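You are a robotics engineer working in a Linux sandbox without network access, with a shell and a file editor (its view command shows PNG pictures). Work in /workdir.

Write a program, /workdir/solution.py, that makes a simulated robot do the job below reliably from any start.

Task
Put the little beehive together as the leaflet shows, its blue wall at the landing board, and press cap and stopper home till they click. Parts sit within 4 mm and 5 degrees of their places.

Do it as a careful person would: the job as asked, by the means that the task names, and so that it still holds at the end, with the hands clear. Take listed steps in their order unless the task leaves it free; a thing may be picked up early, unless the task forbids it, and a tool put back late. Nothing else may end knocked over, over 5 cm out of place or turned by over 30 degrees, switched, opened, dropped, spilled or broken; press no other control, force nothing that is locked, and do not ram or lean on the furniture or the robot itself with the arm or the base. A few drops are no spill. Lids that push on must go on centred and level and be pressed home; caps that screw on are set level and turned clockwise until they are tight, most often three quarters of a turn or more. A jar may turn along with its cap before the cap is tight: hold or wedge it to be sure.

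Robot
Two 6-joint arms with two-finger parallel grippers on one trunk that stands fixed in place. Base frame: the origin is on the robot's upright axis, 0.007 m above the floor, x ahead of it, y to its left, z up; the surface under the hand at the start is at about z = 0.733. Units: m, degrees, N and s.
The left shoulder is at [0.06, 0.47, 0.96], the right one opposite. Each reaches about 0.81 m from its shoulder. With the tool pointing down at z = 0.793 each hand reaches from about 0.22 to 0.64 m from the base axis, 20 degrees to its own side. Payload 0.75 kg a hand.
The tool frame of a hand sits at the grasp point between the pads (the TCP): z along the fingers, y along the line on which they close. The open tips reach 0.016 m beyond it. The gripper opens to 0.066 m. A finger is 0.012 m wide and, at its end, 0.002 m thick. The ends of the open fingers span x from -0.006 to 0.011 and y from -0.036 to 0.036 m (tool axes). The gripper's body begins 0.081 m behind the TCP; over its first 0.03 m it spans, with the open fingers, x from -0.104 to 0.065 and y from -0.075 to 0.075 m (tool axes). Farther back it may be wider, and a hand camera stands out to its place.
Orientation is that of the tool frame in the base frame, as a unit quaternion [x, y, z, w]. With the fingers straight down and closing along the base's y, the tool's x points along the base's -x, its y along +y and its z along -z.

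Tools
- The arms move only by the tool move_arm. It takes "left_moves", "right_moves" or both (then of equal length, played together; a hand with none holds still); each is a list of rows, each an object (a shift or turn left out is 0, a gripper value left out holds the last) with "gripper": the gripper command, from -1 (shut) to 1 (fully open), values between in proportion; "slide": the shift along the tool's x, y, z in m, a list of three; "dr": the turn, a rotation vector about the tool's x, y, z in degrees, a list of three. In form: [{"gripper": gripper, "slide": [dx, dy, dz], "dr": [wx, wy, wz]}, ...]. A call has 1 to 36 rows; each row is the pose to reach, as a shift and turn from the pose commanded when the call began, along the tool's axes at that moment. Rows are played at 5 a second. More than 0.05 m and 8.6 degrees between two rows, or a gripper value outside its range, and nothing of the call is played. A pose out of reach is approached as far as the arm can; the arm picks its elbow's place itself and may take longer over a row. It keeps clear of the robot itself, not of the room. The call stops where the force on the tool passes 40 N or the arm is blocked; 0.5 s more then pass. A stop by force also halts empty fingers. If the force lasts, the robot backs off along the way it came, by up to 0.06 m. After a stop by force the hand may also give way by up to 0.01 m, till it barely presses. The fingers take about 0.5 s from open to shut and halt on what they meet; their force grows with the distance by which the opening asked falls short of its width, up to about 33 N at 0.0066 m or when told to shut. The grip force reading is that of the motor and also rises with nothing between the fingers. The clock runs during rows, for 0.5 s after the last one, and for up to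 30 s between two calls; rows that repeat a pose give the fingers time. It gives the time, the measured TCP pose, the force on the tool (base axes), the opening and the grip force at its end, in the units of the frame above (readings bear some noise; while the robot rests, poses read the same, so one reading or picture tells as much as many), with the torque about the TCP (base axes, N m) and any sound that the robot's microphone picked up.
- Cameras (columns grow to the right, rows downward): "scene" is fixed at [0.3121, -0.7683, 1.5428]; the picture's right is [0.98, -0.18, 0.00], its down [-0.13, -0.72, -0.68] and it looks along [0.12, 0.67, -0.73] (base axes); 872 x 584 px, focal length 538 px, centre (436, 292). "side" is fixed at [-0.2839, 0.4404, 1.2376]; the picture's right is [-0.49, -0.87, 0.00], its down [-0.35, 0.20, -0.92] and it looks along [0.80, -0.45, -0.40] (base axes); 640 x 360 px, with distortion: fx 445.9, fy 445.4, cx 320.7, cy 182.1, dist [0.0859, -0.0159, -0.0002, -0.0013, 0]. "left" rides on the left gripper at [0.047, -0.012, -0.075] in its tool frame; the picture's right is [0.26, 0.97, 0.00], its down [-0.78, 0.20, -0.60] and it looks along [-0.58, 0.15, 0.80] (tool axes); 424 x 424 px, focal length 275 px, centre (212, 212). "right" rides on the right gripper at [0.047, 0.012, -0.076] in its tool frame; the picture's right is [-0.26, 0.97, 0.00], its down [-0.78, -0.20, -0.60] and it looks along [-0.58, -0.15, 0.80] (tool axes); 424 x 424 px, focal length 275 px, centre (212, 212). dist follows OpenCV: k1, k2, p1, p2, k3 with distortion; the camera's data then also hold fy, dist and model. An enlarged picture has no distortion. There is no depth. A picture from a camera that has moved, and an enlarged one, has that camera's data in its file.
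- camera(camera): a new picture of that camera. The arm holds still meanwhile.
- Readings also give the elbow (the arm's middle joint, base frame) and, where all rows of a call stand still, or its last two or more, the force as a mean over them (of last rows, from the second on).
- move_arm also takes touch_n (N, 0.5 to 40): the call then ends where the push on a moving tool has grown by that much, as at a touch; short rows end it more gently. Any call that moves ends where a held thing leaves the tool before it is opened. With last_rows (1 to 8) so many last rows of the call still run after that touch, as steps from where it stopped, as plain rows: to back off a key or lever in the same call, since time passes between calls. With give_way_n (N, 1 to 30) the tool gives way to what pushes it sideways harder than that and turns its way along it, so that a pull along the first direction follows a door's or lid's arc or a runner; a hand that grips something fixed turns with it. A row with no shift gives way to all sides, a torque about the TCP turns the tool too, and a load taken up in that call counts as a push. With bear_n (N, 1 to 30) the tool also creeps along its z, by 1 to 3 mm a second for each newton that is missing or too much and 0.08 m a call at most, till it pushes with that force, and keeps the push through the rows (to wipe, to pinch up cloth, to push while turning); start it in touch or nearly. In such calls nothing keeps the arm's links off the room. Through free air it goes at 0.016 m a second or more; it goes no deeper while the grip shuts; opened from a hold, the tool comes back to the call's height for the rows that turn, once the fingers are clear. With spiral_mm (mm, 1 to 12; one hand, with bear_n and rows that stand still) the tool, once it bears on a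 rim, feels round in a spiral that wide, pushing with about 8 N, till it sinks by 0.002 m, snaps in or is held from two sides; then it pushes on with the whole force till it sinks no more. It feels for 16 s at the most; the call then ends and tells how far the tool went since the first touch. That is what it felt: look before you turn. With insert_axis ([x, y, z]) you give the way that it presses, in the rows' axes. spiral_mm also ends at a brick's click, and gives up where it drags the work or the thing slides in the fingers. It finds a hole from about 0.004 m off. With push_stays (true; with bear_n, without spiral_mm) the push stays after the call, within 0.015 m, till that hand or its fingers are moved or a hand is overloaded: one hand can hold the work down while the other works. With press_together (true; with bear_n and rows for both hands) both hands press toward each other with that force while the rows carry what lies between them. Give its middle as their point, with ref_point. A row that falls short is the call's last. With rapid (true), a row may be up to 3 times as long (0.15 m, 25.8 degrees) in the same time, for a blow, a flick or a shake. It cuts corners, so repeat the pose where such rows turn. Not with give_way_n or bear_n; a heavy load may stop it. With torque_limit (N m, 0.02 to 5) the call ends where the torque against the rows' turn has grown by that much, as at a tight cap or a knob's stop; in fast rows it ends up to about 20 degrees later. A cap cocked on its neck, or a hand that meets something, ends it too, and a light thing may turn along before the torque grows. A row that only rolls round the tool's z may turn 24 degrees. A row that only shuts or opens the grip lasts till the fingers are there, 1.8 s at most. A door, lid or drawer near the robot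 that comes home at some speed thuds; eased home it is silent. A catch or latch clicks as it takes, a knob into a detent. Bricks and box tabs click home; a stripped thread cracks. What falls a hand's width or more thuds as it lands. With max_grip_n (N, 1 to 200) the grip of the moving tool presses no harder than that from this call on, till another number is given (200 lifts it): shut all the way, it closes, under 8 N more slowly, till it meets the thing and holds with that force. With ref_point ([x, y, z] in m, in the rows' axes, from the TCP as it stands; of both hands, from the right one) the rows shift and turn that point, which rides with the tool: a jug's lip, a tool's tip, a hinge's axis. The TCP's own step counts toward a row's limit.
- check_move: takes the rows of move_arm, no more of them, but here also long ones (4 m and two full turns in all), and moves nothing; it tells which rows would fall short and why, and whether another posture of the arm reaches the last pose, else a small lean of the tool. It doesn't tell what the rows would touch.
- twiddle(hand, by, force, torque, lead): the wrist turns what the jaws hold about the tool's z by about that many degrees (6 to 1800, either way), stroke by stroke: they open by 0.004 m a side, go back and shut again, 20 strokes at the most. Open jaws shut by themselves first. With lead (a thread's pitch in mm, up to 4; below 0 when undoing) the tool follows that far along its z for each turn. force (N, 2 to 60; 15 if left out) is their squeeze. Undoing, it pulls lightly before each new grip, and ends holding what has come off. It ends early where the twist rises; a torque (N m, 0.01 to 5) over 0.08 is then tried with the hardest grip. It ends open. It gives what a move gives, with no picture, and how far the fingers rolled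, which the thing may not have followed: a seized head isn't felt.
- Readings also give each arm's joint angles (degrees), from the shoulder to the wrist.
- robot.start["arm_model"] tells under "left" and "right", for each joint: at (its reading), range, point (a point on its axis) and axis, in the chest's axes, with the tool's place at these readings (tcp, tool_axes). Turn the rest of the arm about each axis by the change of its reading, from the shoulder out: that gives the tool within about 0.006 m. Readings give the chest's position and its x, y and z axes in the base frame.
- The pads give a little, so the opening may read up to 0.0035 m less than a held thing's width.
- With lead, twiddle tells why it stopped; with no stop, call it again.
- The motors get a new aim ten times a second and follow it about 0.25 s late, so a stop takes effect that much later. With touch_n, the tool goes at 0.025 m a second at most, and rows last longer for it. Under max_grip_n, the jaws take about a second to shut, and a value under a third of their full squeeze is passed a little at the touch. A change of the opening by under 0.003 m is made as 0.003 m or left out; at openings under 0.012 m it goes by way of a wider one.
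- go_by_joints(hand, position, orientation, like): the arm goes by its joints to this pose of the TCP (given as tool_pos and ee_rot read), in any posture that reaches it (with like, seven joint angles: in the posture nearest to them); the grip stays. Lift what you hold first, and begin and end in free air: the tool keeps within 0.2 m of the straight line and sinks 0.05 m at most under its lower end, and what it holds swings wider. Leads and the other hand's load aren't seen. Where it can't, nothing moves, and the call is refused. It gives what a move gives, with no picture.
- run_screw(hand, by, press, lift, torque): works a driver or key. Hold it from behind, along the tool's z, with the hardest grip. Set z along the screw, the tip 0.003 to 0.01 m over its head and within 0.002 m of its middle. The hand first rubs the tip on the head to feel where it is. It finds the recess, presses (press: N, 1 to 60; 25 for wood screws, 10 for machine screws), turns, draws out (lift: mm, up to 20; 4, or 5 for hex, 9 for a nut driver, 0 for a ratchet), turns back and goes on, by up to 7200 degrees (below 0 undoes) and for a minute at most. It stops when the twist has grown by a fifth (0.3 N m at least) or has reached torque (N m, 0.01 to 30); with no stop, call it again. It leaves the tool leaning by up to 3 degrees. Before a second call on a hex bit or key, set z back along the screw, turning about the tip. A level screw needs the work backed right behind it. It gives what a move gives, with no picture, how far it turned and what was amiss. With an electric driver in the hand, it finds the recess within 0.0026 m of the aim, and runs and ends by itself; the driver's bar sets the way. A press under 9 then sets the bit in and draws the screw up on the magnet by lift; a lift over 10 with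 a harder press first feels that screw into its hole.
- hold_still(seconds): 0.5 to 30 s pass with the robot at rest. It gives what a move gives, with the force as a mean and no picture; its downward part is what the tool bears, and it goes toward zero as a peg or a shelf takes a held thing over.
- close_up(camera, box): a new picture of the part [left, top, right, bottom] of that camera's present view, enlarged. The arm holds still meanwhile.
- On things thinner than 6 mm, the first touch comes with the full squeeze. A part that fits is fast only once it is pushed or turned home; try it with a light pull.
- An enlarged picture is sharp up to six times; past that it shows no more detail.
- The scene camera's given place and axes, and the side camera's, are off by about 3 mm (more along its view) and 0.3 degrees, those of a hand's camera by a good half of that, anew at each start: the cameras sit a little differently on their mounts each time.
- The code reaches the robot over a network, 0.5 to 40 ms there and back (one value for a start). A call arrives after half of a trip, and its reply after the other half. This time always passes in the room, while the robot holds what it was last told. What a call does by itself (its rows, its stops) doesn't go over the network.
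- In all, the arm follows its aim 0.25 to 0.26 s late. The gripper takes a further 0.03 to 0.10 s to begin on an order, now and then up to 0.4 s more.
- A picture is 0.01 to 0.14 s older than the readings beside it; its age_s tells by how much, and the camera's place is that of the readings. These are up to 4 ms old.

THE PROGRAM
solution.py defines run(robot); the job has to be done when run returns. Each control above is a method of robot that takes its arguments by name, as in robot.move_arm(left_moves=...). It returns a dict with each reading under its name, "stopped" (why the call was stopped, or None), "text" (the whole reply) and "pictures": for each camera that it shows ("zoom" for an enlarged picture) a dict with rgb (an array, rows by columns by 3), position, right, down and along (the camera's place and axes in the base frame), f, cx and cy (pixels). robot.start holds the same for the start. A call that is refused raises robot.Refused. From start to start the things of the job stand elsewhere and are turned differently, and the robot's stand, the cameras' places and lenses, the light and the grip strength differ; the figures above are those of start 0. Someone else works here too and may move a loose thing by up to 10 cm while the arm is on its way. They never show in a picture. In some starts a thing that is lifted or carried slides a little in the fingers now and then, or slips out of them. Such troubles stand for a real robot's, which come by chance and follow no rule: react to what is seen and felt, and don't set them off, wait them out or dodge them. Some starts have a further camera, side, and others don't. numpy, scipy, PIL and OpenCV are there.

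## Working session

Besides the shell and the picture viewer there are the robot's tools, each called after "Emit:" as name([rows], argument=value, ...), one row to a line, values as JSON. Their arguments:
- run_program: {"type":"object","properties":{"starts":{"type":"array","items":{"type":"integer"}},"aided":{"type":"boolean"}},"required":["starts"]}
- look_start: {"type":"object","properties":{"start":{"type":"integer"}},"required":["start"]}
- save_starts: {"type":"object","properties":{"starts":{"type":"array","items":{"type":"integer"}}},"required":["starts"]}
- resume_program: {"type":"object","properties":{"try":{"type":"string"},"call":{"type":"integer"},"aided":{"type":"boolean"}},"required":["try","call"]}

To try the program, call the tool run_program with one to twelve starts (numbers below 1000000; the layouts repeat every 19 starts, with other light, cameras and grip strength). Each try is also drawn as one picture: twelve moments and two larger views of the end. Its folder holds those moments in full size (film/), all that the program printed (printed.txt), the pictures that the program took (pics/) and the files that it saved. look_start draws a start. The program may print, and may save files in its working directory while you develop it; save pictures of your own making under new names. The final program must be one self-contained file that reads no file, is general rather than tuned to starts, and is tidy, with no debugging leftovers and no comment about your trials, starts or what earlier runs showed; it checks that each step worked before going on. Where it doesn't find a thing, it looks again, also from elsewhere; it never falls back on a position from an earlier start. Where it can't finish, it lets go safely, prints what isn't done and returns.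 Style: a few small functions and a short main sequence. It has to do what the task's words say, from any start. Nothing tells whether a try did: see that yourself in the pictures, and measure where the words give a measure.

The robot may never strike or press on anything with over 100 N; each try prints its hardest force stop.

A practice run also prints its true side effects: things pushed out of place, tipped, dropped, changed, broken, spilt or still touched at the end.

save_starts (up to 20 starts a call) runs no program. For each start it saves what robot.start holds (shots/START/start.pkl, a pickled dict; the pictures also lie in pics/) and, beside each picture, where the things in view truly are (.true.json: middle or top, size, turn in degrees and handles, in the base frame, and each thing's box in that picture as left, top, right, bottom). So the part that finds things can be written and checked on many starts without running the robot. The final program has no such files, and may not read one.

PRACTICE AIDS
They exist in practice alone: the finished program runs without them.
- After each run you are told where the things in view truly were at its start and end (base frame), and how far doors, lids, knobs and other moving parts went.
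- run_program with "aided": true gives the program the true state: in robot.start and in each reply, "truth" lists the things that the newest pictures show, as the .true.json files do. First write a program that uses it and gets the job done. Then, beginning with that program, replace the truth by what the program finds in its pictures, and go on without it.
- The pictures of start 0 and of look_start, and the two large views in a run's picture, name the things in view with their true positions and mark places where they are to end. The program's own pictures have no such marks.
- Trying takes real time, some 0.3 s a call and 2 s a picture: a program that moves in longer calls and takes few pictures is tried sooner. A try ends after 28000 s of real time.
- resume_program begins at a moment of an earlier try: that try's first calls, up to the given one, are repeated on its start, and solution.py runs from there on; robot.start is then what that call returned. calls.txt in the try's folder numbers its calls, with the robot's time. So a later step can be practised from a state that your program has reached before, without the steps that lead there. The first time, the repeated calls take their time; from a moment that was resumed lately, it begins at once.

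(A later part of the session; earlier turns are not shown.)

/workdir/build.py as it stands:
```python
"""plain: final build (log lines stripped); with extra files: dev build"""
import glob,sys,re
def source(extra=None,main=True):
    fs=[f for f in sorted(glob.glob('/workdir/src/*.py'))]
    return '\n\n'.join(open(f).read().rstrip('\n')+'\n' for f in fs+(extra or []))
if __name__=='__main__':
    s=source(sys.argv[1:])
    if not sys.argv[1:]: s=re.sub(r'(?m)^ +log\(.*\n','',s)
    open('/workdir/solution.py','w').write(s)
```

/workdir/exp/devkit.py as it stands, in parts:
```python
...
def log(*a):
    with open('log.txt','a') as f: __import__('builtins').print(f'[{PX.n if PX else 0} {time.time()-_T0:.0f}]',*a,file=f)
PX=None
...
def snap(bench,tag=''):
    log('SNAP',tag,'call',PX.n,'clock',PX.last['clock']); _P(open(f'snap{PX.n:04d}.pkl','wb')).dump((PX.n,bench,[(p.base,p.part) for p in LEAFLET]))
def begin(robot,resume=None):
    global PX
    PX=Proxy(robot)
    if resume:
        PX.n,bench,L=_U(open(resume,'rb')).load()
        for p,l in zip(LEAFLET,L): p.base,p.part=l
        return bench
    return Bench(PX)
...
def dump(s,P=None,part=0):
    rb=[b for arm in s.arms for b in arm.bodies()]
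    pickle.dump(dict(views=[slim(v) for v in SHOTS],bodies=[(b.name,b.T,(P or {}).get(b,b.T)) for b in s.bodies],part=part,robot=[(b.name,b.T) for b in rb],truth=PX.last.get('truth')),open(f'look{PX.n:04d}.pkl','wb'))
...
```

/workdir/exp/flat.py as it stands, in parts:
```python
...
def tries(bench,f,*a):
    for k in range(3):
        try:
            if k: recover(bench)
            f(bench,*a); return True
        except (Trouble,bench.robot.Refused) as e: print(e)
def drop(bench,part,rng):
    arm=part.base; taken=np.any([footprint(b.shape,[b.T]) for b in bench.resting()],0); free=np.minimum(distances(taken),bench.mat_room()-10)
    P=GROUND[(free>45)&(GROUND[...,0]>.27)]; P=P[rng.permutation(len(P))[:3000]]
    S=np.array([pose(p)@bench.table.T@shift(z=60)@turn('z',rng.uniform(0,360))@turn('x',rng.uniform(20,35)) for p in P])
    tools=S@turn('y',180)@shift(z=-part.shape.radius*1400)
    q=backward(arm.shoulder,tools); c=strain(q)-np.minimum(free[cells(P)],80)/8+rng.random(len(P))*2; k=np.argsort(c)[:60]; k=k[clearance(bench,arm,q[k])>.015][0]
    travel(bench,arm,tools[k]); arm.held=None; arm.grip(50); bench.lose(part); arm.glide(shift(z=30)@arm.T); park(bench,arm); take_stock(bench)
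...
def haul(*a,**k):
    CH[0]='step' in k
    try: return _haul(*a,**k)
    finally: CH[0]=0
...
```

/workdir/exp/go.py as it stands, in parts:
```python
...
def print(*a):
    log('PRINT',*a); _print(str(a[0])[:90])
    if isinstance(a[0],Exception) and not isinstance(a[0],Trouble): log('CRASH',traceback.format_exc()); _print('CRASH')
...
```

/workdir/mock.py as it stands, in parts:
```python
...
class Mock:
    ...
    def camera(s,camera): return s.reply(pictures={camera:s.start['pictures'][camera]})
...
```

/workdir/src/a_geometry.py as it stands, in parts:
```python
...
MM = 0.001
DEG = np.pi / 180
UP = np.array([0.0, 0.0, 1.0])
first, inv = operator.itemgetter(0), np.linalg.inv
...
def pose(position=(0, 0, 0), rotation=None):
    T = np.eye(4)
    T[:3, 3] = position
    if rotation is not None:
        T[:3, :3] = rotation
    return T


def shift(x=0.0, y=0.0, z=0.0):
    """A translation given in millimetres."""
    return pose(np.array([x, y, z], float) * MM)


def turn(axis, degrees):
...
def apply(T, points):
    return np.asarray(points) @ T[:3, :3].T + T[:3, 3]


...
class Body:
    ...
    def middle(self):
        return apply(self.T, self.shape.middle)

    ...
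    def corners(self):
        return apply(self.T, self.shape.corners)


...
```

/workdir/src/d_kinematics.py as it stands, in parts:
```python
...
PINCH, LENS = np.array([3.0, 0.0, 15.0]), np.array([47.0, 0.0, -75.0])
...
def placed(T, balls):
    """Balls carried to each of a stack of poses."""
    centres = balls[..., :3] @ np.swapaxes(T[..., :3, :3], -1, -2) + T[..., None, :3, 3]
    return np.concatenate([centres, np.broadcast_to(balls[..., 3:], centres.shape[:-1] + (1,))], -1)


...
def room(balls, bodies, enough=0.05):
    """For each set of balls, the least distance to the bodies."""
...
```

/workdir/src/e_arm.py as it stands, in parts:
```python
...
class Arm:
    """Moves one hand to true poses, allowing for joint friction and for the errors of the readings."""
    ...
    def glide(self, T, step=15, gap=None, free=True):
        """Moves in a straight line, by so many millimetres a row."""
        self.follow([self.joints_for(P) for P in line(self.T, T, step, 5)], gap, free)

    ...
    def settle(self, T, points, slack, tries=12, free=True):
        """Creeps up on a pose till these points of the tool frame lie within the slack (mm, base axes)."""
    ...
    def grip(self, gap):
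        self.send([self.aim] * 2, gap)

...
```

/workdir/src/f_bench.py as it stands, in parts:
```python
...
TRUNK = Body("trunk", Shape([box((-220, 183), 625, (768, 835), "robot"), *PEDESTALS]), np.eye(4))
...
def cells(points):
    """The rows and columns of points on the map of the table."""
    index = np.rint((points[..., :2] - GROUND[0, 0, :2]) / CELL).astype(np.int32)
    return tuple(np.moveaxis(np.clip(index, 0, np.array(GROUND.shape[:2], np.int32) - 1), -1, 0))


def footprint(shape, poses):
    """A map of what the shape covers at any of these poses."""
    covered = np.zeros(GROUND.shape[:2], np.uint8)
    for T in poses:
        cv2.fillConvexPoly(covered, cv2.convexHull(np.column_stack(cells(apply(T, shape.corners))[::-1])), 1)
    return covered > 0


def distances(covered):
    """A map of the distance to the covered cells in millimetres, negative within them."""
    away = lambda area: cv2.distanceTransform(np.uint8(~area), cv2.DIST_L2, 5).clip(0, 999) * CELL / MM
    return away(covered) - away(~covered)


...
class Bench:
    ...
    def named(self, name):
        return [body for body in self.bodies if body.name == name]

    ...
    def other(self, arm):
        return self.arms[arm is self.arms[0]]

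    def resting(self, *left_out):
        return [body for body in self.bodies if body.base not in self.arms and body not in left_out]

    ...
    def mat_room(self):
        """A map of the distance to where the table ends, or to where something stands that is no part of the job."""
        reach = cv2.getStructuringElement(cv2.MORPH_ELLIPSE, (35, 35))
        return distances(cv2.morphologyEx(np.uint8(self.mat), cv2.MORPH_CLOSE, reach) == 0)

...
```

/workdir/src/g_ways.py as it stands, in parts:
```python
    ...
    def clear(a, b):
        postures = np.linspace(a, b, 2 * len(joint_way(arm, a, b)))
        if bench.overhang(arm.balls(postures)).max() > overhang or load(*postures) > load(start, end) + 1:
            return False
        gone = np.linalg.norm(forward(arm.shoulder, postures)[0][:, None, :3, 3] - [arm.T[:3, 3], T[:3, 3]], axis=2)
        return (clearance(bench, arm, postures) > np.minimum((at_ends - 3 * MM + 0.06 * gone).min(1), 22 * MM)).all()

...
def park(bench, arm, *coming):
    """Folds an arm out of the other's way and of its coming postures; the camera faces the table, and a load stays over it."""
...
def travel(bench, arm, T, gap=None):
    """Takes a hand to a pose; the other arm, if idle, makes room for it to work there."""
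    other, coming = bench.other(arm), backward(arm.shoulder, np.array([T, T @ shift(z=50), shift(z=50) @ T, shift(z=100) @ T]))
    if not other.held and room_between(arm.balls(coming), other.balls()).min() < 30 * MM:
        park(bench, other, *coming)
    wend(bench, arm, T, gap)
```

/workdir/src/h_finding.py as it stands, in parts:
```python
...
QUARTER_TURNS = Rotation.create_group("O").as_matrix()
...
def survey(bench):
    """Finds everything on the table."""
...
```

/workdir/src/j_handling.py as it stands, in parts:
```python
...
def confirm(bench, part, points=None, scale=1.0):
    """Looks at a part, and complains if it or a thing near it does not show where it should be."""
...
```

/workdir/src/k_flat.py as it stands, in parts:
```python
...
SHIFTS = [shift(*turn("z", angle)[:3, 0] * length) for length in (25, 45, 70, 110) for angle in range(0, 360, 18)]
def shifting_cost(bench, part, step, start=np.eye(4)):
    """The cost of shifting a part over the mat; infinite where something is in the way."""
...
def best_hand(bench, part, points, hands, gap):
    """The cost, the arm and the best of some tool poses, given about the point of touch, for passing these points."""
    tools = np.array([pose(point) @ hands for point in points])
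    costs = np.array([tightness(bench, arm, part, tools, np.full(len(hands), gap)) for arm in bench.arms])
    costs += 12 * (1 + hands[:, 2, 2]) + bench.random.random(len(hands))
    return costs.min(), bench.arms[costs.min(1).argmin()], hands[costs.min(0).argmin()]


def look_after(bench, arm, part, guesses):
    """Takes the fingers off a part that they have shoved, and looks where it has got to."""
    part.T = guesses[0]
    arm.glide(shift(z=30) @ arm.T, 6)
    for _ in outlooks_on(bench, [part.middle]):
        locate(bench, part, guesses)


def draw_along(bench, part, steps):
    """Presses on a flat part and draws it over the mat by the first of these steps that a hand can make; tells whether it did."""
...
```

View /workdir/v/a.jpg

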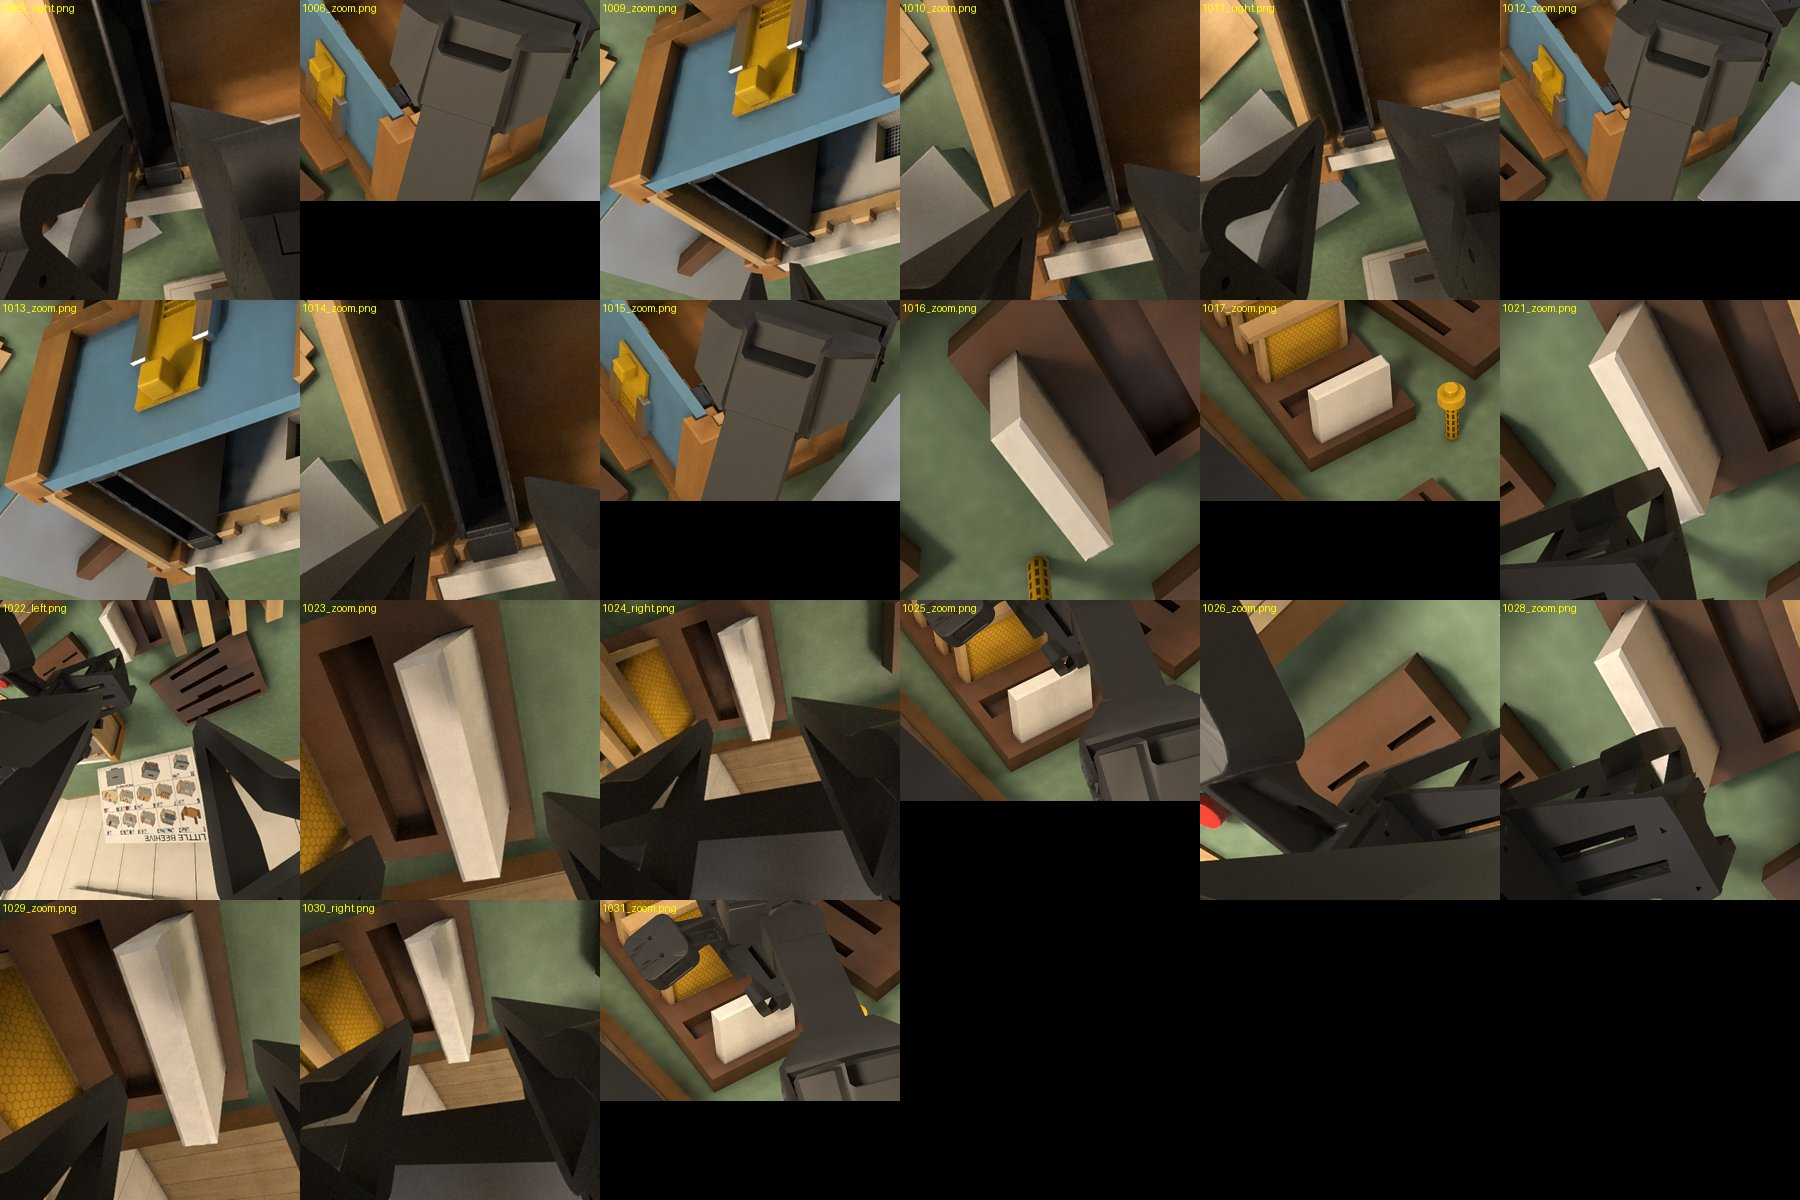

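```bash
cd /workdir && cat > /tmp/e.py <<'E'
import re,glob,numpy as np
for f in sorted(glob.glob('runs/06[689]_start*/log.txt')):
    held=None; pin=None
    for l in open(f):
        if ' PINCH ' in l: pin=l; name=re.search(r'PINCH \w+ (.*?) lean',l)[1]
        if ' SEIZE ' in l: held=name; at=re.search(r'at (\[.*?\] z \[.*?\])',pin)[1]; n=0
        if ' mouth ' in l or 'SEATED' in l or 'SET_ASIDE' in l or 'SNAP' in l: held=None
        if held and 'PRINT' in l and 'left the tool' in l: print(f[5:17],held,at,'OUT',l[:30]); held=None
        if held and (m:=re.search(r'look '+held+r' (\S+) moved \[(.*?)\]',l)):
            v=np.array(m[2].split(),float); n+=1
            if np.abs(v[2])>2.8 or np.abs(v[3:]).max()>4: print(f[5:17],held,at,n,m[1],v,l[:6])
E
python3 /tmp/e.py | cut -c1-170
```

```text
066_start200 white wall [-35.    0.7  95.1] z [ 0.7  0.1 -0.7] 1 0.50/423 [-0.1 -2.4  2.9 -1.2 -0.3 -0.3] [260 3
068_start198 crown board [19.9  0.  12. ] z [ 0.  0. -1.] OUT [103 106] PRINT stopped in row
068_start198 white wall [-70.    1.2  95.4] z [ 0.7  0.2 -0.7] OUT [377 392] PRINT stopped in row
068_start198 white wall [-35.    0.4  95. ] z [ 0.7  0.1 -0.7] 2 0.49/900 [-2.   8.4 -5.2  4.3  2.1  1.5] [468 5
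068_start198 white wall [ 0.  0. 95.] z [-0.3  0.  -1. ] 3 0.48/901 [-0.1  0.1 -3.1  0.   0.1 -0.2] [504 5
068_start198 end wall [-40.   0.  90.] z [ 0.5  0.  -0.9] 2 0.60/902 [ 8.2 -2.6 -4.6 -0.5 -4.3  1.2] [628 6
068_start198 feeder [ -1.  -17.   78.2] z [-0.2  0.3 -1. ] 1 0.45/790 [ -0.7 -15.    0.9 -11.1   1.   -0.2] [982 1
068_start198 slab [-0.   0.  67.5] z [ 0.   0.3 -1. ] 4 0.47/414 [-0.4 -0.2 -3.9  0.2  0.4 -0.3] [1081 
068_start198 frame [  0. -40.  74.] z [ 0.   0.7 -0.7] 2 0.59/669 [-6.2  5.4 -0.5  4.6  3.3  1.8] [1125 
068_start198 frame [ 0. 20. 74.] z [ 0.  0. -1.] 1 0.47/701 [-1.5  3.5 -3.   3.1  1.2 -0.1] [1146 
068_start198 frame [ 0. 20. 74.] z [ 0.  0. -1.] 4 0.50/359 [-3.1  4.8 -3.4  3.7  2.3  0. ] [1169 
069_start185 white wall [-70.    0.7  95.1] z [ 0.7  0.1 -0.7] 1 0.40/442 [ 0.4 -1.2  3.  -0.9 -0.7 -0.2] [528 8
069_start185 blue wall [-70.    0.7  95.1] z [ 0.7  0.1 -0.7] 2 0.47/1279 [13.1  8.1  0.8  2.5 -4.6  5.9] [613 9
069_start185 yellow slide [-0.  -5.5 68. ] z [-0. -1. -0.] 2 0.38/397 [ 4.1  2.2 -4.4 -1.5 -2.8 -3.1] [857 1
069_start192 yellow slide [ 0.  -5.5 68. ] z [ 0.  0. -1.] 1 0.37/510 [ 5.6 -1.2 -7.1 -0.8 -3.8  0. ] [461 6
069_start192 frame [  0. -40.  74.] z [ 0.   0.7 -0.7] 2 0.49/624 [-1.  11.5 -1.5  6.8  0.6  2.7] [903 1
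069_start192 frame [  0. -40.  74.] z [ 0.   0.7 -0.7] 1 0.50/620 [ -0.3   0.2 -12.6   0.4  -0.    0.2] [986 1
069_start192 frame [-0.  0. 74.] z [-0.  -0.3 -1. ] 1 0.38/1038 [ 1.3 -0.5 -6.5 -0.2 -0.5  0.1] [1031 
069_start192 frame [-0.  0. 74.] z [-0.  -0.3 -1. ] 4 0.36/442 [-3.4  0.7 -6.8  0.6  2.4  0. ] [1045 
069_start192 frame [-0.5  0.  74. ] z [-0.1  0.3 -1. ] 1 0.42/623 [-0.1 -6.1 -0.4 -4.2  0.  -0.2] [1098 
069_start192 cap [0.  0.5 7. ] z [-0.3  0.1 -1. ] 1 0.43/117 [-0.9  0.6 -0.1  0.2  4.7  1. ] [1322 
069_start195 feeder [ 0.  0. 78.] z [ 0.   0.3 -1. ] 1 0.49/1262 [ 0.6  1.   3.4 -0.1  0.3  0.6] [819 1
069_start195 slab [-0.5  0.  67.5] z [-0.1  0.3 -1. ] 1 0.48/523 [-1.4 -5.2 -0.4 -4.3  1.1 -0.1] [880 1
069_start199 feeder [  0. -17.  78.] z [ 0.   0.9 -0.5] 2 0.45/1050 [-8.8 13.1  1.2  9.2  5.1  0.5] [761 1
069_start199 slab [ -1.  -13.   67.7] z [-0.2  0.3 -1. ] 1 0.54/522 [-1.3 -5.8 -2.4 -5.   1.3 -0.3] [864 1
069_start200 green slide [ 0.1 -2.5 74. ] z [ 0.  -1.   0.3] 1 0.46/448 [ 4.5  4.4  0.2  0.7 -0.5 -4.5] [694 9
069_start201 end wall [-20.    2.   90.8] z [ 0.3  0.4 -0.9] 1 0.50/229 [-7.2 20.2 -7.8 11.8  4.9  1.9] [383 6
069_start201 end wall [-20.    2.   90.8] z [ 0.3  0.4 -0.9] 3 0.41/231 [11.5  2.4  3.  -0.3 -6.4  3.6] [393 6
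069_start201 blue wall [ 0.   0.7 95.1] z [-0.7  0.1 -0.7] OUT [612 989] PRINT stopped in row
069_start201 frame [  0.3 -40.   74. ] z [ 0.   0.9 -0.5] 2 0.45/682 [ 0.7 -4.7 -4.2 -1.   0.6  0. ] [1372 
069_start201 frame [  0.3 -40.   74. ] z [ 0.   0.9 -0.5] 3 0.49/297 [-1.   3.6  4.7  0.6 -0.2 -0.1] [1375 
069_start201 crown board [20.4  0.  12. ] z [ 0.1  0.  -1. ] 1 0.24/528 [-0.6  0.5  3.9  5.4  9.4 -2.3] [1526 
069_start201 crown board [20.4  0.  12. ] z [ 0.1  0.  -1. ] 2 0.43/304 [-5.3  2.  -1.8  4.7 14.9  0.2] [1529 
069_start201 crown board [20.4  0.  12. ] z [ 0.1  0.  -1. ] 3 0.33/498 [-1.9  0.8  2.1  3.7 10.3 -0.5] [1535 
```

```bash
cd /workdir && cat exp/corner.py; cat src/f_bench.py
```

```text
def tr_(name): return [(t['centre'],t['yaw'],t['tilt']) for t in PX.last.get('truth',[]) if NAMES.get(t['name'])==name]
def topple(bench,arm,part):
    c,l=pick_costs(bench,arm,part); c=c+3*(1+(part.T@grasps_of(part.name).T)[:,2,2]); take(bench,arm,part,c.argmin(),l[c.argmin()])
    taken=np.any([footprint(b.shape,[b.T]) for b in bench.resting()],0)
    spare=np.minimum(distances(taken),bench.mat_room()); d=np.linalg.norm(GROUND[...,:2]-arm.shoulder[:2],axis=2)
    spare[(d>0.48)|(d<0.3)]=0; spot=GROUND[np.unravel_index(spare.argmax(),spare.shape)]; log('spot',spot*1e3,spare.max())
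    ax='x' if 'wall' in part.name else 'y'
    opts=[pose(spot)@bench.table.T@turn('z',y)@shift(*np.cross(UP,np.eye(3)['xy'.index(ax)])*45)@shift(z=8)@turn(ax,25)@arm.hold for y in range(0,360,15)]
    T=min(opts,key=lambda T:strain(backward(arm.shoulder,T)))
    travel(bench,arm,shift(z=20)@T); arm.glide(T); arm.held=None; arm.grip(66); arm.glide(arm.T@shift(z=-70)); bench.lose(part); park(bench,arm); find_lost(bench)
    log('found',part.middle*1e3,heading(part.T),part.T[2,:3],tr_(part.name))
def corner(bench,arm,part,depth,force,lift):
    ax=0 if 'wall' in part.name else 1
    opts=[]
    for s,z in itertools.product((-1,1),(0,1)):
        c=np.zeros(3); c[ax]=s*part.shape.high[ax]; c[2]=z*part.shape.high[2]
        inw=np.zeros(3); inw[ax]=-s; inw[2]=1-2*z; inw=unit(inw)
        p=apply(part.T,c+inw*depth*MM); p[2]=bench.table.T[2,3]+3*MM; d=part.T[:3,:3]@inw
        for f in (-1,1):
            x=unit(f*d*[1,1,0]); T=pose(p,np.array([x,np.cross(-UP,x),-UP]).T)@shift(*-PINCH)
            opts.append((tightness(bench,arm,part,np.array([[shift(z=6)@T]]),np.array([66.]))[0],T))
    T=min(opts,key=first)[1]; G=inv(part.T)@T
    travel(bench,arm,shift(z=40)@T,66); confirm(bench,part,scale=3); T=part.T@G
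    arm.settle(shift(z=15)@T,[PINCH*MM],1.5,3); arm.glide(T,5); arm.settle(T,[PINCH*MM],1.2,3)
    P=part.T
    for k in range(3):
        arm.note(PX.move_arm(**{arm.side+'_moves':[{'gripper':-1}]*4,'max_grip_n':force})); state(arm,'shut %d'%force)
    bench.look(part,scale=4); log('shifted',offset(P,part.T)*SC)
    if arm.gap>5:
        for k in range(lift):
            try: arm.glide(shift(z=20)@arm.T,7,free=False)
            except Trouble as e: log(e); break
            state(arm,'lift %d'%k); bench.shoot(bench); log(tr_(part.name))
        if arm.gap>5:
            try: arm.glide(T,7,free=False)
            except Trouble as e: log(e)
    arm.note(PX.move_arm(**{arm.side+'_moves':[{'gripper':1}]*3,'max_grip_n':200})); arm.glide(shift(z=50)@arm.T)
    bench.lose(part); park(bench,arm); find_lost(bench)
def run(robot):
    bench=begin(robot); survey(bench); arm=bench.arms[0]; snap(bench)
    try:
        for name in ('end wall','slab'):
            part=min(bench.named(name),key=lambda b:b.middle[0]); topple(bench,arm,part); snap(bench)
            corner(bench,arm,part,14,200,3)
            corner(bench,arm,part,14,6,3)
        snap(bench)
    except Exception: log('CRASH',traceback.format_exc())
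# ---------------------------------------------------------------- what stands where

PEDESTALS = [box((-40, 162), (400 * s, 540 * s), (835, 885), "robot") for s in (-1, 1)]
TRUNK = Body("trunk", Shape([box((-220, 183), 625, (768, 835), "robot"), *PEDESTALS]), np.eye(4))
TABLE = Shape([box((0, 1200), 1200, (-150, 0), "mat")])

CELL = 4 * MM
GROUND = np.moveaxis(np.mgrid[0:300, -250:250, 0:1][..., 0], 0, -1) * CELL


def cells(points):
    """The rows and columns of points on the map of the table."""
    index = np.rint((points[..., :2] - GROUND[0, 0, :2]) / CELL).astype(np.int32)
    return tuple(np.moveaxis(np.clip(index, 0, np.array(GROUND.shape[:2], np.int32) - 1), -1, 0))


def footprint(shape, poses):
    """A map of what the shape covers at any of these poses."""
    covered = np.zeros(GROUND.shape[:2], np.uint8)
    for T in poses:
        cv2.fillConvexPoly(covered, cv2.convexHull(np.column_stack(cells(apply(T, shape.corners))[::-1])), 1)
    return covered > 0


def distances(covered):
    """A map of the distance to the covered cells in millimetres, negative within them."""
    away = lambda area: cv2.distanceTransform(np.uint8(~area), cv2.DIST_L2, 5).clip(0, 999) * CELL / MM
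    return away(covered) - away(~covered)


def outline(shape, T):
    """Points of a shape's frame, as balls of no size, round what it covers of the table in this attitude."""
    points = apply(T, shape.corners)
    corners = points[cv2.convexHull(np.float32(points[:, :2]), returnPoints=False)[:, 0]]
    sides = [np.linspace(a, b, int(np.linalg.norm(b - a) / (15 * MM)) + 2)[1:] for a, b in zip(corners, np.roll(corners, 1, 0))]
    return np.float32(np.pad(apply(inv(T), np.vstack(sides)), ((0, 0), (0, 1))))


def pooled(supports):
    shares, counts = np.transpose(list(supports))
    return shares @ counts / max(counts.sum(), 1), counts.sum()


def astray(support):
    """Whether pictures that should show a body fail to."""
    share, count = support
    return count > 30 and share < np.interp(count, (30, 200), (0.09, 0.19))


def racked(body):
    """Whether this is a wall in its rack, where it may lean either way."""
    return isinstance(body.base, Body) and body.base.name == "wall rack"


def leaning(wall, degrees):
    """The pose of a wall that leans so far in its pocket of the rack."""
    seat = min((wall.base.T @ T for _, T in STOCK["wall rack"]), key=lambda T: apart(T, wall.T)[0])
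    return seat @ shift(z=7) @ turn("x", degrees) @ shift(z=-7)


def lean_of(wall):
    return rotvec((inv(leaning(wall, 0)) @ wall.T)[:3, :3])[0] / DEG


class Bench:
    """The robot, its cameras and all that is known of the things on the table."""

    def __init__(self, robot):
        self.robot, self.side = robot, "scene"
        self.arms = [Arm(robot, "left"), Arm(robot, "right")]
        self.lens = View(robot.start["pictures"]["scene"])
        self.table, self.level_doubt = Body("table", TABLE, shift(z=740)), 7
        self.bodies, self.lost, self.random = [], [], np.random.default_rng(0)
        self.urgency = 1  # how much it is worth to draw things nearer
        self.wary = True  # whether to stop for a thing that shows poorly
        self.mat, self.rim = np.zeros(GROUND.shape[:2], bool), np.zeros((1, 2), np.int32)
        self.beyond = distances(~self.mat)

    def named(self, name):
        return [body for body in self.bodies if body.name == name]

    @property
    def floor(self):
        if not self.named("floor"):
            raise Trouble("the hive's floor is not to be seen")
        return self.named("floor")[0]

    def other(self, arm):
        return self.arms[arm is self.arms[0]]

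    def resting(self, *left_out):
        return [body for body in self.bodies if body.base not in self.arms and body not in left_out]

    def loose(self):
        """The parts that lie by themselves on the table."""
        return [body for body in self.bodies if not body.base and body.name not in STANDS]

    def obstacles(self, *left_out):
        return [TRUNK, self.table, *self.resting(*left_out)]

    def group(self, base):
        return [base, *(body for body in self.bodies if body.base is base)]

    def lose(self, body):
        """Forgets where a body is, with all that it bears."""
        body.base, body.fallen, body.doubts = None, body.name not in STANDS, 0
        self.lost.append(self.group(body))
        self.bodies = [other for other in self.bodies if other not in self.lost[-1]]

    def shoot(self, owner, points=None):
        """A new picture by an arm's camera or by the fixed one, enlarged to the points if any are given."""
        lens = owner.lens
        if points is None:
            reply = self.robot.camera(camera=owner.side)
        else:
            pixels = np.clip(lens.project(points)[0], 0, lens.size)
            half = lens.size / 2 * np.clip(((np.ptp(pixels, axis=0) + 30) / lens.size).max(), 0.17, 0.95)
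            middle = np.clip((pixels.min(0) + pixels.max(0)) / 2, half, lens.size - half)
            reply = self.robot.close_up(camera=owner.side, box=[int(round(v)) for v in (*(middle - half), *(middle + half))])
        for arm in self.arms:
            arm.listen(reply)
        return View(reply["pictures"][owner.side if points is None else "zoom"], lens, self.limbs())

    def leeway(self, body, scale=1.0):
        """The play of a body on what bears it."""
        if body.base in self.arms:
            hand = body.base.T
            return Play([body], spread((2, 0.7, 2), (3, 3, 1), hand) * scale, apply(hand, PINCH * MM))
        if body.base:
            lean = 0.7 if body.base.name == "floor" else 2
            return Play([body], spread(0.7, (lean, lean, 0.7)) * scale, body.T[:3, 3])
        if body.T[2, 2] < 0.99:
            return Play([body], spread((2, 2, 1), 2) * scale, body.middle)
        return Play(self.group(body), spread((1.2, 1.2, 0.4 / np.sqrt(scale)), (0, 0, 0.06 / body.shape.radius)) * scale)

    def limbs(self):
        return [TRUNK, *(limb for arm in self.arms for limb in arm.bodies())]

    def glance(self, owner):
        """A wide view, its camera set right by the known things in it."""
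        view = self.shoot(owner)
        if owner is not self:
            play = owner.play([view, *self.group(owner)[1:]])
            fit([view], self.resting(), [play], self.group(owner)[1:], (70, 36, 14, 6))
            owner.learn(play)
        return view

    def chart(self, view):
        """Notes where a view shows the bare mat."""
        pixels, depth = view.project(GROUND + self.table.T[:3, 3])
        bare = (view.paints(pixels)[..., 0] > 0.3) & view.shows(pixels) & (depth > 0.1)
        self.mat |= cv2.medianBlur(np.uint8(bare), 7) > 0
        patches = cv2.findContours(np.uint8(self.mat), cv2.RETR_EXTERNAL, cv2.CHAIN_APPROX_SIMPLE)[0]
        self.rim = cv2.convexHull(max(patches, key=cv2.contourArea, default=self.rim))
        corners = np.vstack([self.rim[:, 0], np.column_stack(cells(TRUNK.corners)[::-1])])
        self.beyond = distances(cv2.fillConvexPoly(np.zeros_like(self.mat, np.uint8), cv2.convexHull(corners), 1) > 0)

    def overhang(self, balls):
        """How far each set of balls sticks out beyond the table and the trunk, where the room's walls may be."""
        return (self.beyond[cells(balls)] * MM + balls[..., 3]).max(-1, initial=0)

    def mat_room(self):
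        """A map of the distance to where the table ends, or to where something stands that is no part of the job."""
        reach = cv2.getStructuringElement(cv2.MORPH_ELLIPSE, (35, 35))
        return distances(cv2.morphologyEx(np.uint8(self.mat), cv2.MORPH_CLOSE, reach) == 0)

    def on_table(self, point):
        in_trunk = (np.abs(point) < TRUNK.shape.high - 35 * MM)[:2].all()
        return cv2.pointPolygonTest(self.rim, np.float32(cells(point)[::-1]), True) * CELL > -35 * MM and not in_trunk

    def cameras_on(self, points):
        """The cameras that have a free sight of some of these points."""
        points = np.vstack([points, (points + points.mean(0)) / 2, points.mean(0)])
        for owner in (*self.arms, self):
            pixels, depth = owner.lens.project(points)
            if (owner.lens.shows(pixels) & (depth < trace(owner.lens, pixels, self.limbs())[0])).mean() > 0.15:
                yield owner

    def refit(self, views, shown, guesses, scale, seats=()):
        """Fits some bodies as one, from each guessed pose of the first and snugly in each seat; gives the best fit's merit and play."""
        part, hidden, found = shown[0], [body for body in self.bodies if body not in shown], []
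        for T, leeway, favour in [*((T, scale, 1) for T in guesses), *((T, 0.7, 1.08) for T in seats)]:
            move(self.group(part), T)
            play = self.leeway(part, leeway)
            share, count = pooled(fit(views, shown, [play], hidden, (int(40 * leeway), int(min(20 * leeway + 10, 30)), 12)).values())
            found.append((favour * share * count / (count + 20) - 0.08 * min(apart(T, guesses[0])[1] / 80, 1) ** 2, part.T, play))
        merit, T, play = max(found, key=first)
        move(self.group(part), T)
        return merit, play

    def refit_lean(self, views, wall, *guesses):
        self.refit(views, [wall], [*guesses, *(leaning(wall, degrees) for degrees in (-8, 0, 8))], 1)

    def refit_rack(self, views, group, guesses, scale, _):
        """Fits the wall rack by its base first, and again as a whole; in between, each wall finds its own lean."""
        before, found = [body.T for body in group], []
        for shown in (group[:1], group):
            self.refit(views, shown, guesses, 2.3 * scale)
            for wall in group[1:]:
                self.refit_lean(views, wall)
                wall.T = leaning(wall, lean_of(wall))
            found.append((*self.refit(views, group, [group[0].T], 2.3 * scale), [body.T for body in group]))
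            arrange(group, before)
        merit, play, poses = max(found, key=first)
        arrange(group, poses)
        return merit, play

    def look(self, part, points=None, scale=1.0, guesses=(), seats=()):
        """Sets hands and bodies right by new pictures, enlarged on the part or the points; gives their support."""
        points = part.corners if points is None else points
        hidden = lambda shown: [body for body in self.bodies if body not in shown]
        views, plays, still = [], {}, self.resting()
        for owner in self.cameras_on(points):
            new = [self.shoot(owner, points)]
            if owner is self:
                plays[owner] = Play(new, spread(2, 0.15), points.mean(0))
            else:
                new = [self.shoot(owner)] + new if owner.moved else new
                plays[owner] = owner.play(new + self.group(owner)[1:])
            fit(new[:1], still, [plays[owner]], hidden(still), (16, 6))
            views += new
        if not views:
            return {body: (0.0, 0) for body in self.bodies}
        grounds = [self.leeway(body) for body in still if not body.base and body is not part]
        firm = [body for body in still if not racked(body)]
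        fit(views, firm, grounds, hidden(firm), (8,), 9)
        refit = self.refit_rack if part.name == "wall rack" and scale > 2 else self.refit
        own = refit(views, self.group(part), guesses or [part.T], scale, seats)[1]
        support = fit(views, self.bodies, [own, *plays.values(), *grounds], limits=(8,))
        for wall in filter(racked, still):
            if support[wall][0] < 0.28 and support[wall][1] > 60:
                self.refit_lean(views, wall, *[wall.T] * (wall is part))
        support = fit(views, self.bodies, [own, *plays.values(), *grounds], limits=(5,))
        for arm in self.arms:
            if arm in plays:
                arm.learn(plays[arm])
            if arm.held:
                arm.hold = inv(arm.held.T) @ arm.T
        return {body: pooled(map(support.get, self.group(body))) for body in support}
```

```bash
cd /workdir && sed -n 38,189p src/a_geometry.py; grep -n "^def \|^class " src/h_finding.py; sed -n '/^def look_among/,/^def /p' src/h_finding.py; sed -n '/^def mistaken/,/^def /p' src/h_finding.py; sed -n '/^def take_stock/,/^def /p' src/h_finding.py
```

```text
    """A translation given in millimetres."""
    return pose(np.array([x, y, z], float) * MM)


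def turn(axis, degrees):
    i, j = {"x": (1, 2), "y": (2, 0), "z": (0, 1)}[axis]
    T = np.eye(4)
    T[i, i] = T[j, j] = np.cos(degrees * DEG)
    T[j, i] = np.sin(degrees * DEG)
    T[i, j] = -T[j, i]
    return T


def apply(T, points):
    return np.asarray(points) @ T[:3, :3].T + T[:3, 3]


def rotvec(R):
    return Rotation.from_matrix(R).as_rotvec()


def motion(twist, pivot):
    """The rigid motion that turns about the pivot by twist[3:] and shifts by twist[:3]."""
    R = cv2.Rodrigues(np.asarray(twist[3:], float))[0]
    return pose(pivot + twist[:3] - R @ pivot, R)


def offset(A, B):
    """Shift and rotation vector, in base axes, that lead from pose A to pose B."""
    return np.r_[B[:3, 3] - A[:3, 3], rotvec(B[:3, :3] @ A[:3, :3].T)]


def nudged(T, twist):
    return motion(np.asarray(twist, float), T[:3, 3]) @ T


def apart(A, B):
    """Distance in millimetres and angle in degrees between two poses."""
    d = offset(A, B)
    return np.linalg.norm(d[:3]) / MM, np.linalg.norm(d[3:]) / DEG


def line(A, B, mm, degrees):
    """Poses on the straight way from A to B, no farther apart than given."""
    n = int(max(np.divide(apart(A, B), (mm, degrees)))) + 1
    return [nudged(A, offset(A, B) * k / n) for k in range(1, n + 1)]


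def unit(v):
    return v / (np.linalg.norm(v, axis=-1, keepdims=True) + 1e-12)


def heading(T):
    return np.arctan2(T[1, 0], T[0, 0]) / DEG


def grid(x, y, z):
    return list(itertools.product(*map(np.atleast_1d, (x, y, z))))


def around(points, reach):
    """The corners of a box that holds the points with so many millimetres to spare."""
    points = np.atleast_2d(points)
    return np.array(grid(*zip(points.min(0) - reach * MM, points.max(0) + reach * MM)))


# ---------------------------------------------------------------- solids

class Solid:
    """A convex solid of one colour, from corners in millimetres."""

    def __init__(self, corners, paint):
        hull = ConvexHull(np.unique(np.round(np.array(corners, float), 9), axis=0) * MM)
        self.corners, self.paint = hull.points[hull.vertices], paint
        self.planes = hull.equations[np.unique(hull.equations.round(5) + 0.0, axis=0, return_index=True)[1]]

    def edge_points(self, step=1.5 * MM):
        """Rows of point, tangent, the two face normals and the length of edge it stands for."""
        on = np.abs(self.corners @ self.planes[:, :3].T + self.planes[:, 3]) < 1e-6
        rows = []
        for i, j in zip(*np.nonzero(np.triu(on.astype(int) @ on.T, 1) == 2)):
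            a, b = self.corners[i], self.corners[j]
            length = np.linalg.norm(b - a)
            n = max(1, int(length / step))
            rest = np.r_[unit(b - a), self.planes[on[i] & on[j], :3].ravel(), length / n]
            rows.append(np.c_[a + np.outer((np.arange(n) + 0.5) / n, b - a), np.tile(rest, (n, 1))])
        return np.vstack(rows)


def box(x, y, z, paint, bevel=0.0):
    """A box; a single number is a half width, and the bevel takes off its top edges."""
    x, y, z = [(-v, v) if np.isscalar(v) else sorted(v) for v in (x, y, z)]
    b = np.broadcast_to(bevel, 4)
    top = itertools.product((x[0] + b[0], x[1] - b[1]), (y[0] + b[2], y[1] - b[3]), z[1:])
    return Solid([*itertools.product(x, y, (z[0], z[1] - b.max())), *top], paint)


def plate(x, y, height, paint, bevel):
    """An upright plate with bevels round its top and its foot."""
    return Solid(grid((-x, x), (-y, y), (bevel, height - bevel)) + grid((bevel - x, x - bevel), (bevel - y, y - bevel), (0, height)), paint)


def disc(radius, z, paint, x=0.0, bevel=0.0, taper=0.0):
    """A cylinder; the bevel takes off its upper edge and the taper its lower one."""
    rings = [(radius - taper, z[0]), (radius, z[0] + taper), (radius, z[1] - bevel), (radius - bevel, z[1])]
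    return Solid([(x + r * np.cos(a), r * np.sin(a), h) for r, h in rings
                  for a in np.arange(24) * 15 * DEG], paint)


class Shape:
    """A rigid set of solids."""

    def __init__(self, solids):
        self.solids = solids
        self.corners = np.vstack([s.corners for s in solids])
        self.low, self.high = self.corners.min(0), self.corners.max(0)
        self.middle, self.radius = (self.low + self.high) / 2, np.linalg.norm(self.high - self.low) / 2
        self.edges = np.vstack([s.edge_points() for s in solids])
        self.rank = np.arange(len(self.edges)) * 0.618034 % 1
        self.blocks = [((s.corners.max(0) + s.corners.min(0)) / 2, np.ptp(s.corners, axis=0) / 2) for s in solids]
        self.centre = np.average([middle for middle, _ in self.blocks], 0, [half.prod() for _, half in self.blocks])
        points = np.vstack([self.corners, self.edges[:, :3]])
        points = points[np.argsort(-np.linalg.norm((points - self.middle) / (self.high - self.low), axis=1))]
        points = points[np.unique(np.floor((points - self.middle) / (14 * MM)), axis=0, return_index=True)[1]]
        self.balls = np.c_[points, np.zeros(len(points))]


class Body:
    """A shape at a pose in the base frame; its base is the body or the arm that bears it."""

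    def __init__(self, name, shape, T, base=None):
        self.name, self.shape, self.T, self.base = name, shape, T, base
        self.home, self.misses = None, []  # where it was before it was first handled, and the grasps that have failed on it
        self.fallen, self.doubts = False, 0  # doubts: how often it has not shown where it should be

    @property
    def middle(self):
        return apply(self.T, self.shape.middle)

    @property
    def corners(self):
        return apply(self.T, self.shape.corners)


def arrange(bodies, poses):
    for body, T in zip(bodies, poses):
        body.T = T


def move(group, T):
    """Gives the first body this pose, and takes the others along."""
    arrange(group, T @ inv(group[0].T) @ [body.T for body in group])
7:def lying(shape):
24:def merged(bodies):
30:def unexplained(view, pixels, known):
38:def guesses(view, shape, attitudes, level, known, count=5):
75:def skin(shape):
90:def centred(shape, middles, rotations):
97:class Tumble:
153:def lookalikes(shape, same):
162:def look_among(bench, part, guesses, seats=()):
167:def mistaken(bench, body, share, count):
178:def agreement(view, bodies, others):
189:def attitudes_of(name, fallen):
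197:def free_slots(bench, name):
205:class Search:
292:def level_table(bench):
306:def outlooks(bench):
316:def look_for(bench, owner, searches):
328:def outlooks_on(bench, points):
346:def find_lost(bench):
357:def take_stock(bench):
373:def survey(bench):
def look_among(bench, part, guesses, seats=()):
    """Looks which of several guessed poses a part has; gives its support."""
    return bench.look(part, around(np.vstack([apply(T, part.shape.corners) for T in guesses]), 0), 3, guesses, seats)[part]


def mistaken(bench, body, share, count):
def mistaken(bench, body, share, count):
    """Whether a body that shows poorly is found slid along a side, or turned if it has fallen, with some edges still in line."""
    was, sides = body.T, [side for side in np.eye(3) if abs(body.T[2, :3] @ side) < 0.1 and not body.base]
    changes = [shift(*step * side) for side in sides for step in range(-100, 101, 20) if 0 < abs(step) * MM < body.shape.radius]
    changes += lookalikes(body.shape, False) if body.fallen else []
    if changes and share < (0.36 if body.shape.radius > 0.1 else 0.3) and count > 100:
        if np.less(look_among(bench, body, [was, *was @ changes]), (share + 0.05, 100)).any():
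            move(bench.group(body), was)
    return np.greater(apart(was, body.T), (20, 45)).any()


def agreement(view, bodies, others):
def take_stock(bench):
    """Checks that things are where they are thought to be, large ones first, and searches for those that are not."""
    for arm in bench.arms:
        park(bench, arm)
    things = sorted(bench.resting(*(place.part for place in LEAFLET)), key=lambda body: -body.shape.radius)
    support = bench.look(things[0], around([body.middle for body in things], 50)) if things else {}
    for body in things:
        if body not in bench.bodies or mistaken(bench, body, *support[body]):
            continue
        if body.doubts > 1 or support[body][0] < 0.2 and astray(bench.look(body, scale=4)[body]):
            bench.lose(body)
            if body.shape.radius > 0.1:
                look_for(bench, bench, [Search(bench, bench.lost[-1], fallen=True)])
    find_lost(bench)


def survey(bench):
```

```bash
cd /workdir && python3 - <<'E'
s=open('exp/flat.py').read()
s=s[:s.index('def run(robot)')]
s+='''
def plans_for(bench,part,lean,slide,gap):
    out=[]
    for R in QUARTER_TURNS:
        F=part.T@pose(part.shape.middle,R)
        if F[2,2]<.9: continue
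        L,W,t=np.abs((part.shape.high-part.shape.low)@R)/MM
        foot=F@shift(-L/2,0,-t/2); A=90-lean-8
        al=np.r_[0,np.linspace(0,A,14)]; r=L-14*np.clip((al-20)/(A-20),0,1); x=6+slide*np.minimum(al,30)/30+L
        tips=np.c_[x-r*np.cos(al*DEG),0*al,r*np.sin(al*DEG)]; tips[0]=(-13,0,2); tips=apply(foot,tips*MM)
        poses=np.array([foot@shift(xx)@turn('y',a)@shift(-L)@inv(foot)@part.T for xx,a in zip(x,al)])
        if room(placed(poses,part.shape.balls),[TRUNK,*bench.resting(part)]).min()<2*MM or bench.mat_room()[cells(apply(poses[-1],part.shape.middle))]<45: continue
        hands=np.array([pose(rotation=foot[:3,:3])@turn('y',180-lean)@shift(z=-abs(sway)/16)@turn('x',sway)@turn('z',90*s)@shift(y=(gap/2+1)*s)@shift(*-PINCH) for sway in range(-36,37,12) for s in (-1,1)])
        c,arm,hand=best_hand(bench,part,[tips[0]+30*MM*UP,tips[0],*tips[5::3],tips[-1]+35*MM*UP],hands,gap)
        ch=abs(R[2,0])>.5
        out.append((c+bench.random.random()*8+3*(not ch),arm,hand,inv(part.T)@foot,apply(inv(part.T),tips),inv(part.T)@poses,ch))
    return min([(np.inf,)]+out,key=first)
def truth_of(arm):
    r=PX.camera(camera=arm.side); tip=apply(arm.T,PINCH*MM); IMS[-1].append(cv2.resize(r['pictures'][arm.side]['rgb'],(200,200),interpolation=cv2.INTER_AREA))
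    return [round((x['centre'][2]-LEVEL[0])*1e3) for x in r['truth'] if x['name'] in('end wall','sugar slab') and np.linalg.norm(x['centre']-tip)<.12 and x['tilt']>12]
_send=Arm.send; CH=[0]; IMS=[]; LEVEL=[0]; OUT=[]
def send(s,aims,gap=None):
    if not CH[0] or len(aims)<12: return _send(s,aims,gap)
    for k in range(0,len(aims),CH[0]):
        _send(s,aims[k:k+CH[0]]); OUT.extend(truth_of(s))
Arm.send=send
def trial(bench,part,rng):
    for _ in range(8):
        lean,slide=rng.choice([22,32,42,48]),rng.choice([15,35,55]); gap=56 if lean<30 else 44
        p=plans_for(bench,part,lean,slide,gap)
        if np.isfinite(p[0]): break
    else:
        taken=np.any([footprint(b.shape,[b.T]) for b in bench.resting(part)],0); free=np.minimum(distances(taken),bench.mat_room())
        draw_along(bench,part,sorted([s for s in SHIFTS if np.isfinite(shifting_cost(bench,part,s))],key=lambda s:-free[cells(apply(s,part.middle))]+300*min(np.linalg.norm(apply(s,part.middle)-a.shoulder) for a in bench.arms))[:10]); return
    _,arm,hand,foot,tips,poses,ch=p; park(bench,bench.other(arm))
    at=lambda k,z=0:shift(z=z)@pose(apply(part.T,tips[k]))@hand
    travel(bench,arm,at(0,25),gap); confirm(bench,part,scale=2)
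    arm.glide(at(0,20)); arm.glide(at(0),6,free=False); arm.settle(at(0),[inv(hand)[:3,3]],(3,3,1),4,free=False)
    CH[0]=int(rng.choice([4,99])); OUT.clear(); IMS.append([]); c=CH[0]
    try: arm.haul([at(k) for k in range(1,len(tips))],0.6*(part.T@foot)[:3,0],step=10)
    finally: CH[0]=0
    arm.grip(0); g=arm.gap; a=truth_of(arm); low=arm.T; g2=0
    if g>3:
        try: arm.glide(shift(z=25)@low,6,free=False)
        except Trouble as e: pass
        g2=arm.gap; a+=truth_of(arm); arm.glide(low,6,free=False)
    log('TRIAL',part.name,'lean',lean,'slide',slide,'chamfer',ch,'sway %.0f'%(np.arcsin(hand[:3,2]@(part.T@foot)[:3,1])/DEG),OUT,'shut %.1f %.1f'%(g,g2),a)
    pickle.dump([np.hstack(i) for i in IMS if i],open('ims.pkl','wb'))
    arm.grip(gap); arm.glide(at(6),8,free=False); arm.glide(at(0,25),8,free=False)
    d=(part.T@foot)[:3,0]*MM
    look_after(bench,arm,part,[pose(d*k)@part.T for k in range(0,90,12)])
def run(robot):
    bench=begin(robot); survey(bench); rng=np.random.default_rng(int(abs(robot.start['left_tool_pos'][0])*1e4))
    LEVEL[0]=[x['centre'][2]-.0675 for x in robot.start['truth'] if x['name']=='hive floor'][0]
    try:
      for name in ('slab','end wall')[::1 if rng.random()<.5 else -1]:
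        part=min(bench.named(name),key=lambda b:b.middle[0])
        if not tries(bench,grab,part): continue
        tries(bench,lambda b:drop(b,part,rng) if part.base else None); snap(bench,'FLAT')
        for n in range(9):
            if np.ptp(part.corners[:,2])<.02 and part in bench.bodies: tries(bench,trial,part,rng)
    except Exception: log('CRASH',traceback.format_exc()); snap(bench,'crash'); raise
'''
open('exp/scoop.py','w').write(s)
E
grep -n QUARTER_TURNS src/*.py | head -2; python3 build.py exp/devkit.py exp/scoop.py && python3 -c "import solution"
```

```text
src/h_finding.py:4:QUARTER_TURNS = Rotation.create_group("O").as_matrix()
src/h_finding.py:78:    for R in QUARTER_TURNS[np.unique(QUARTER_TURNS[:, :, 2].round(), axis=0, return_index=True)[1]]:
```

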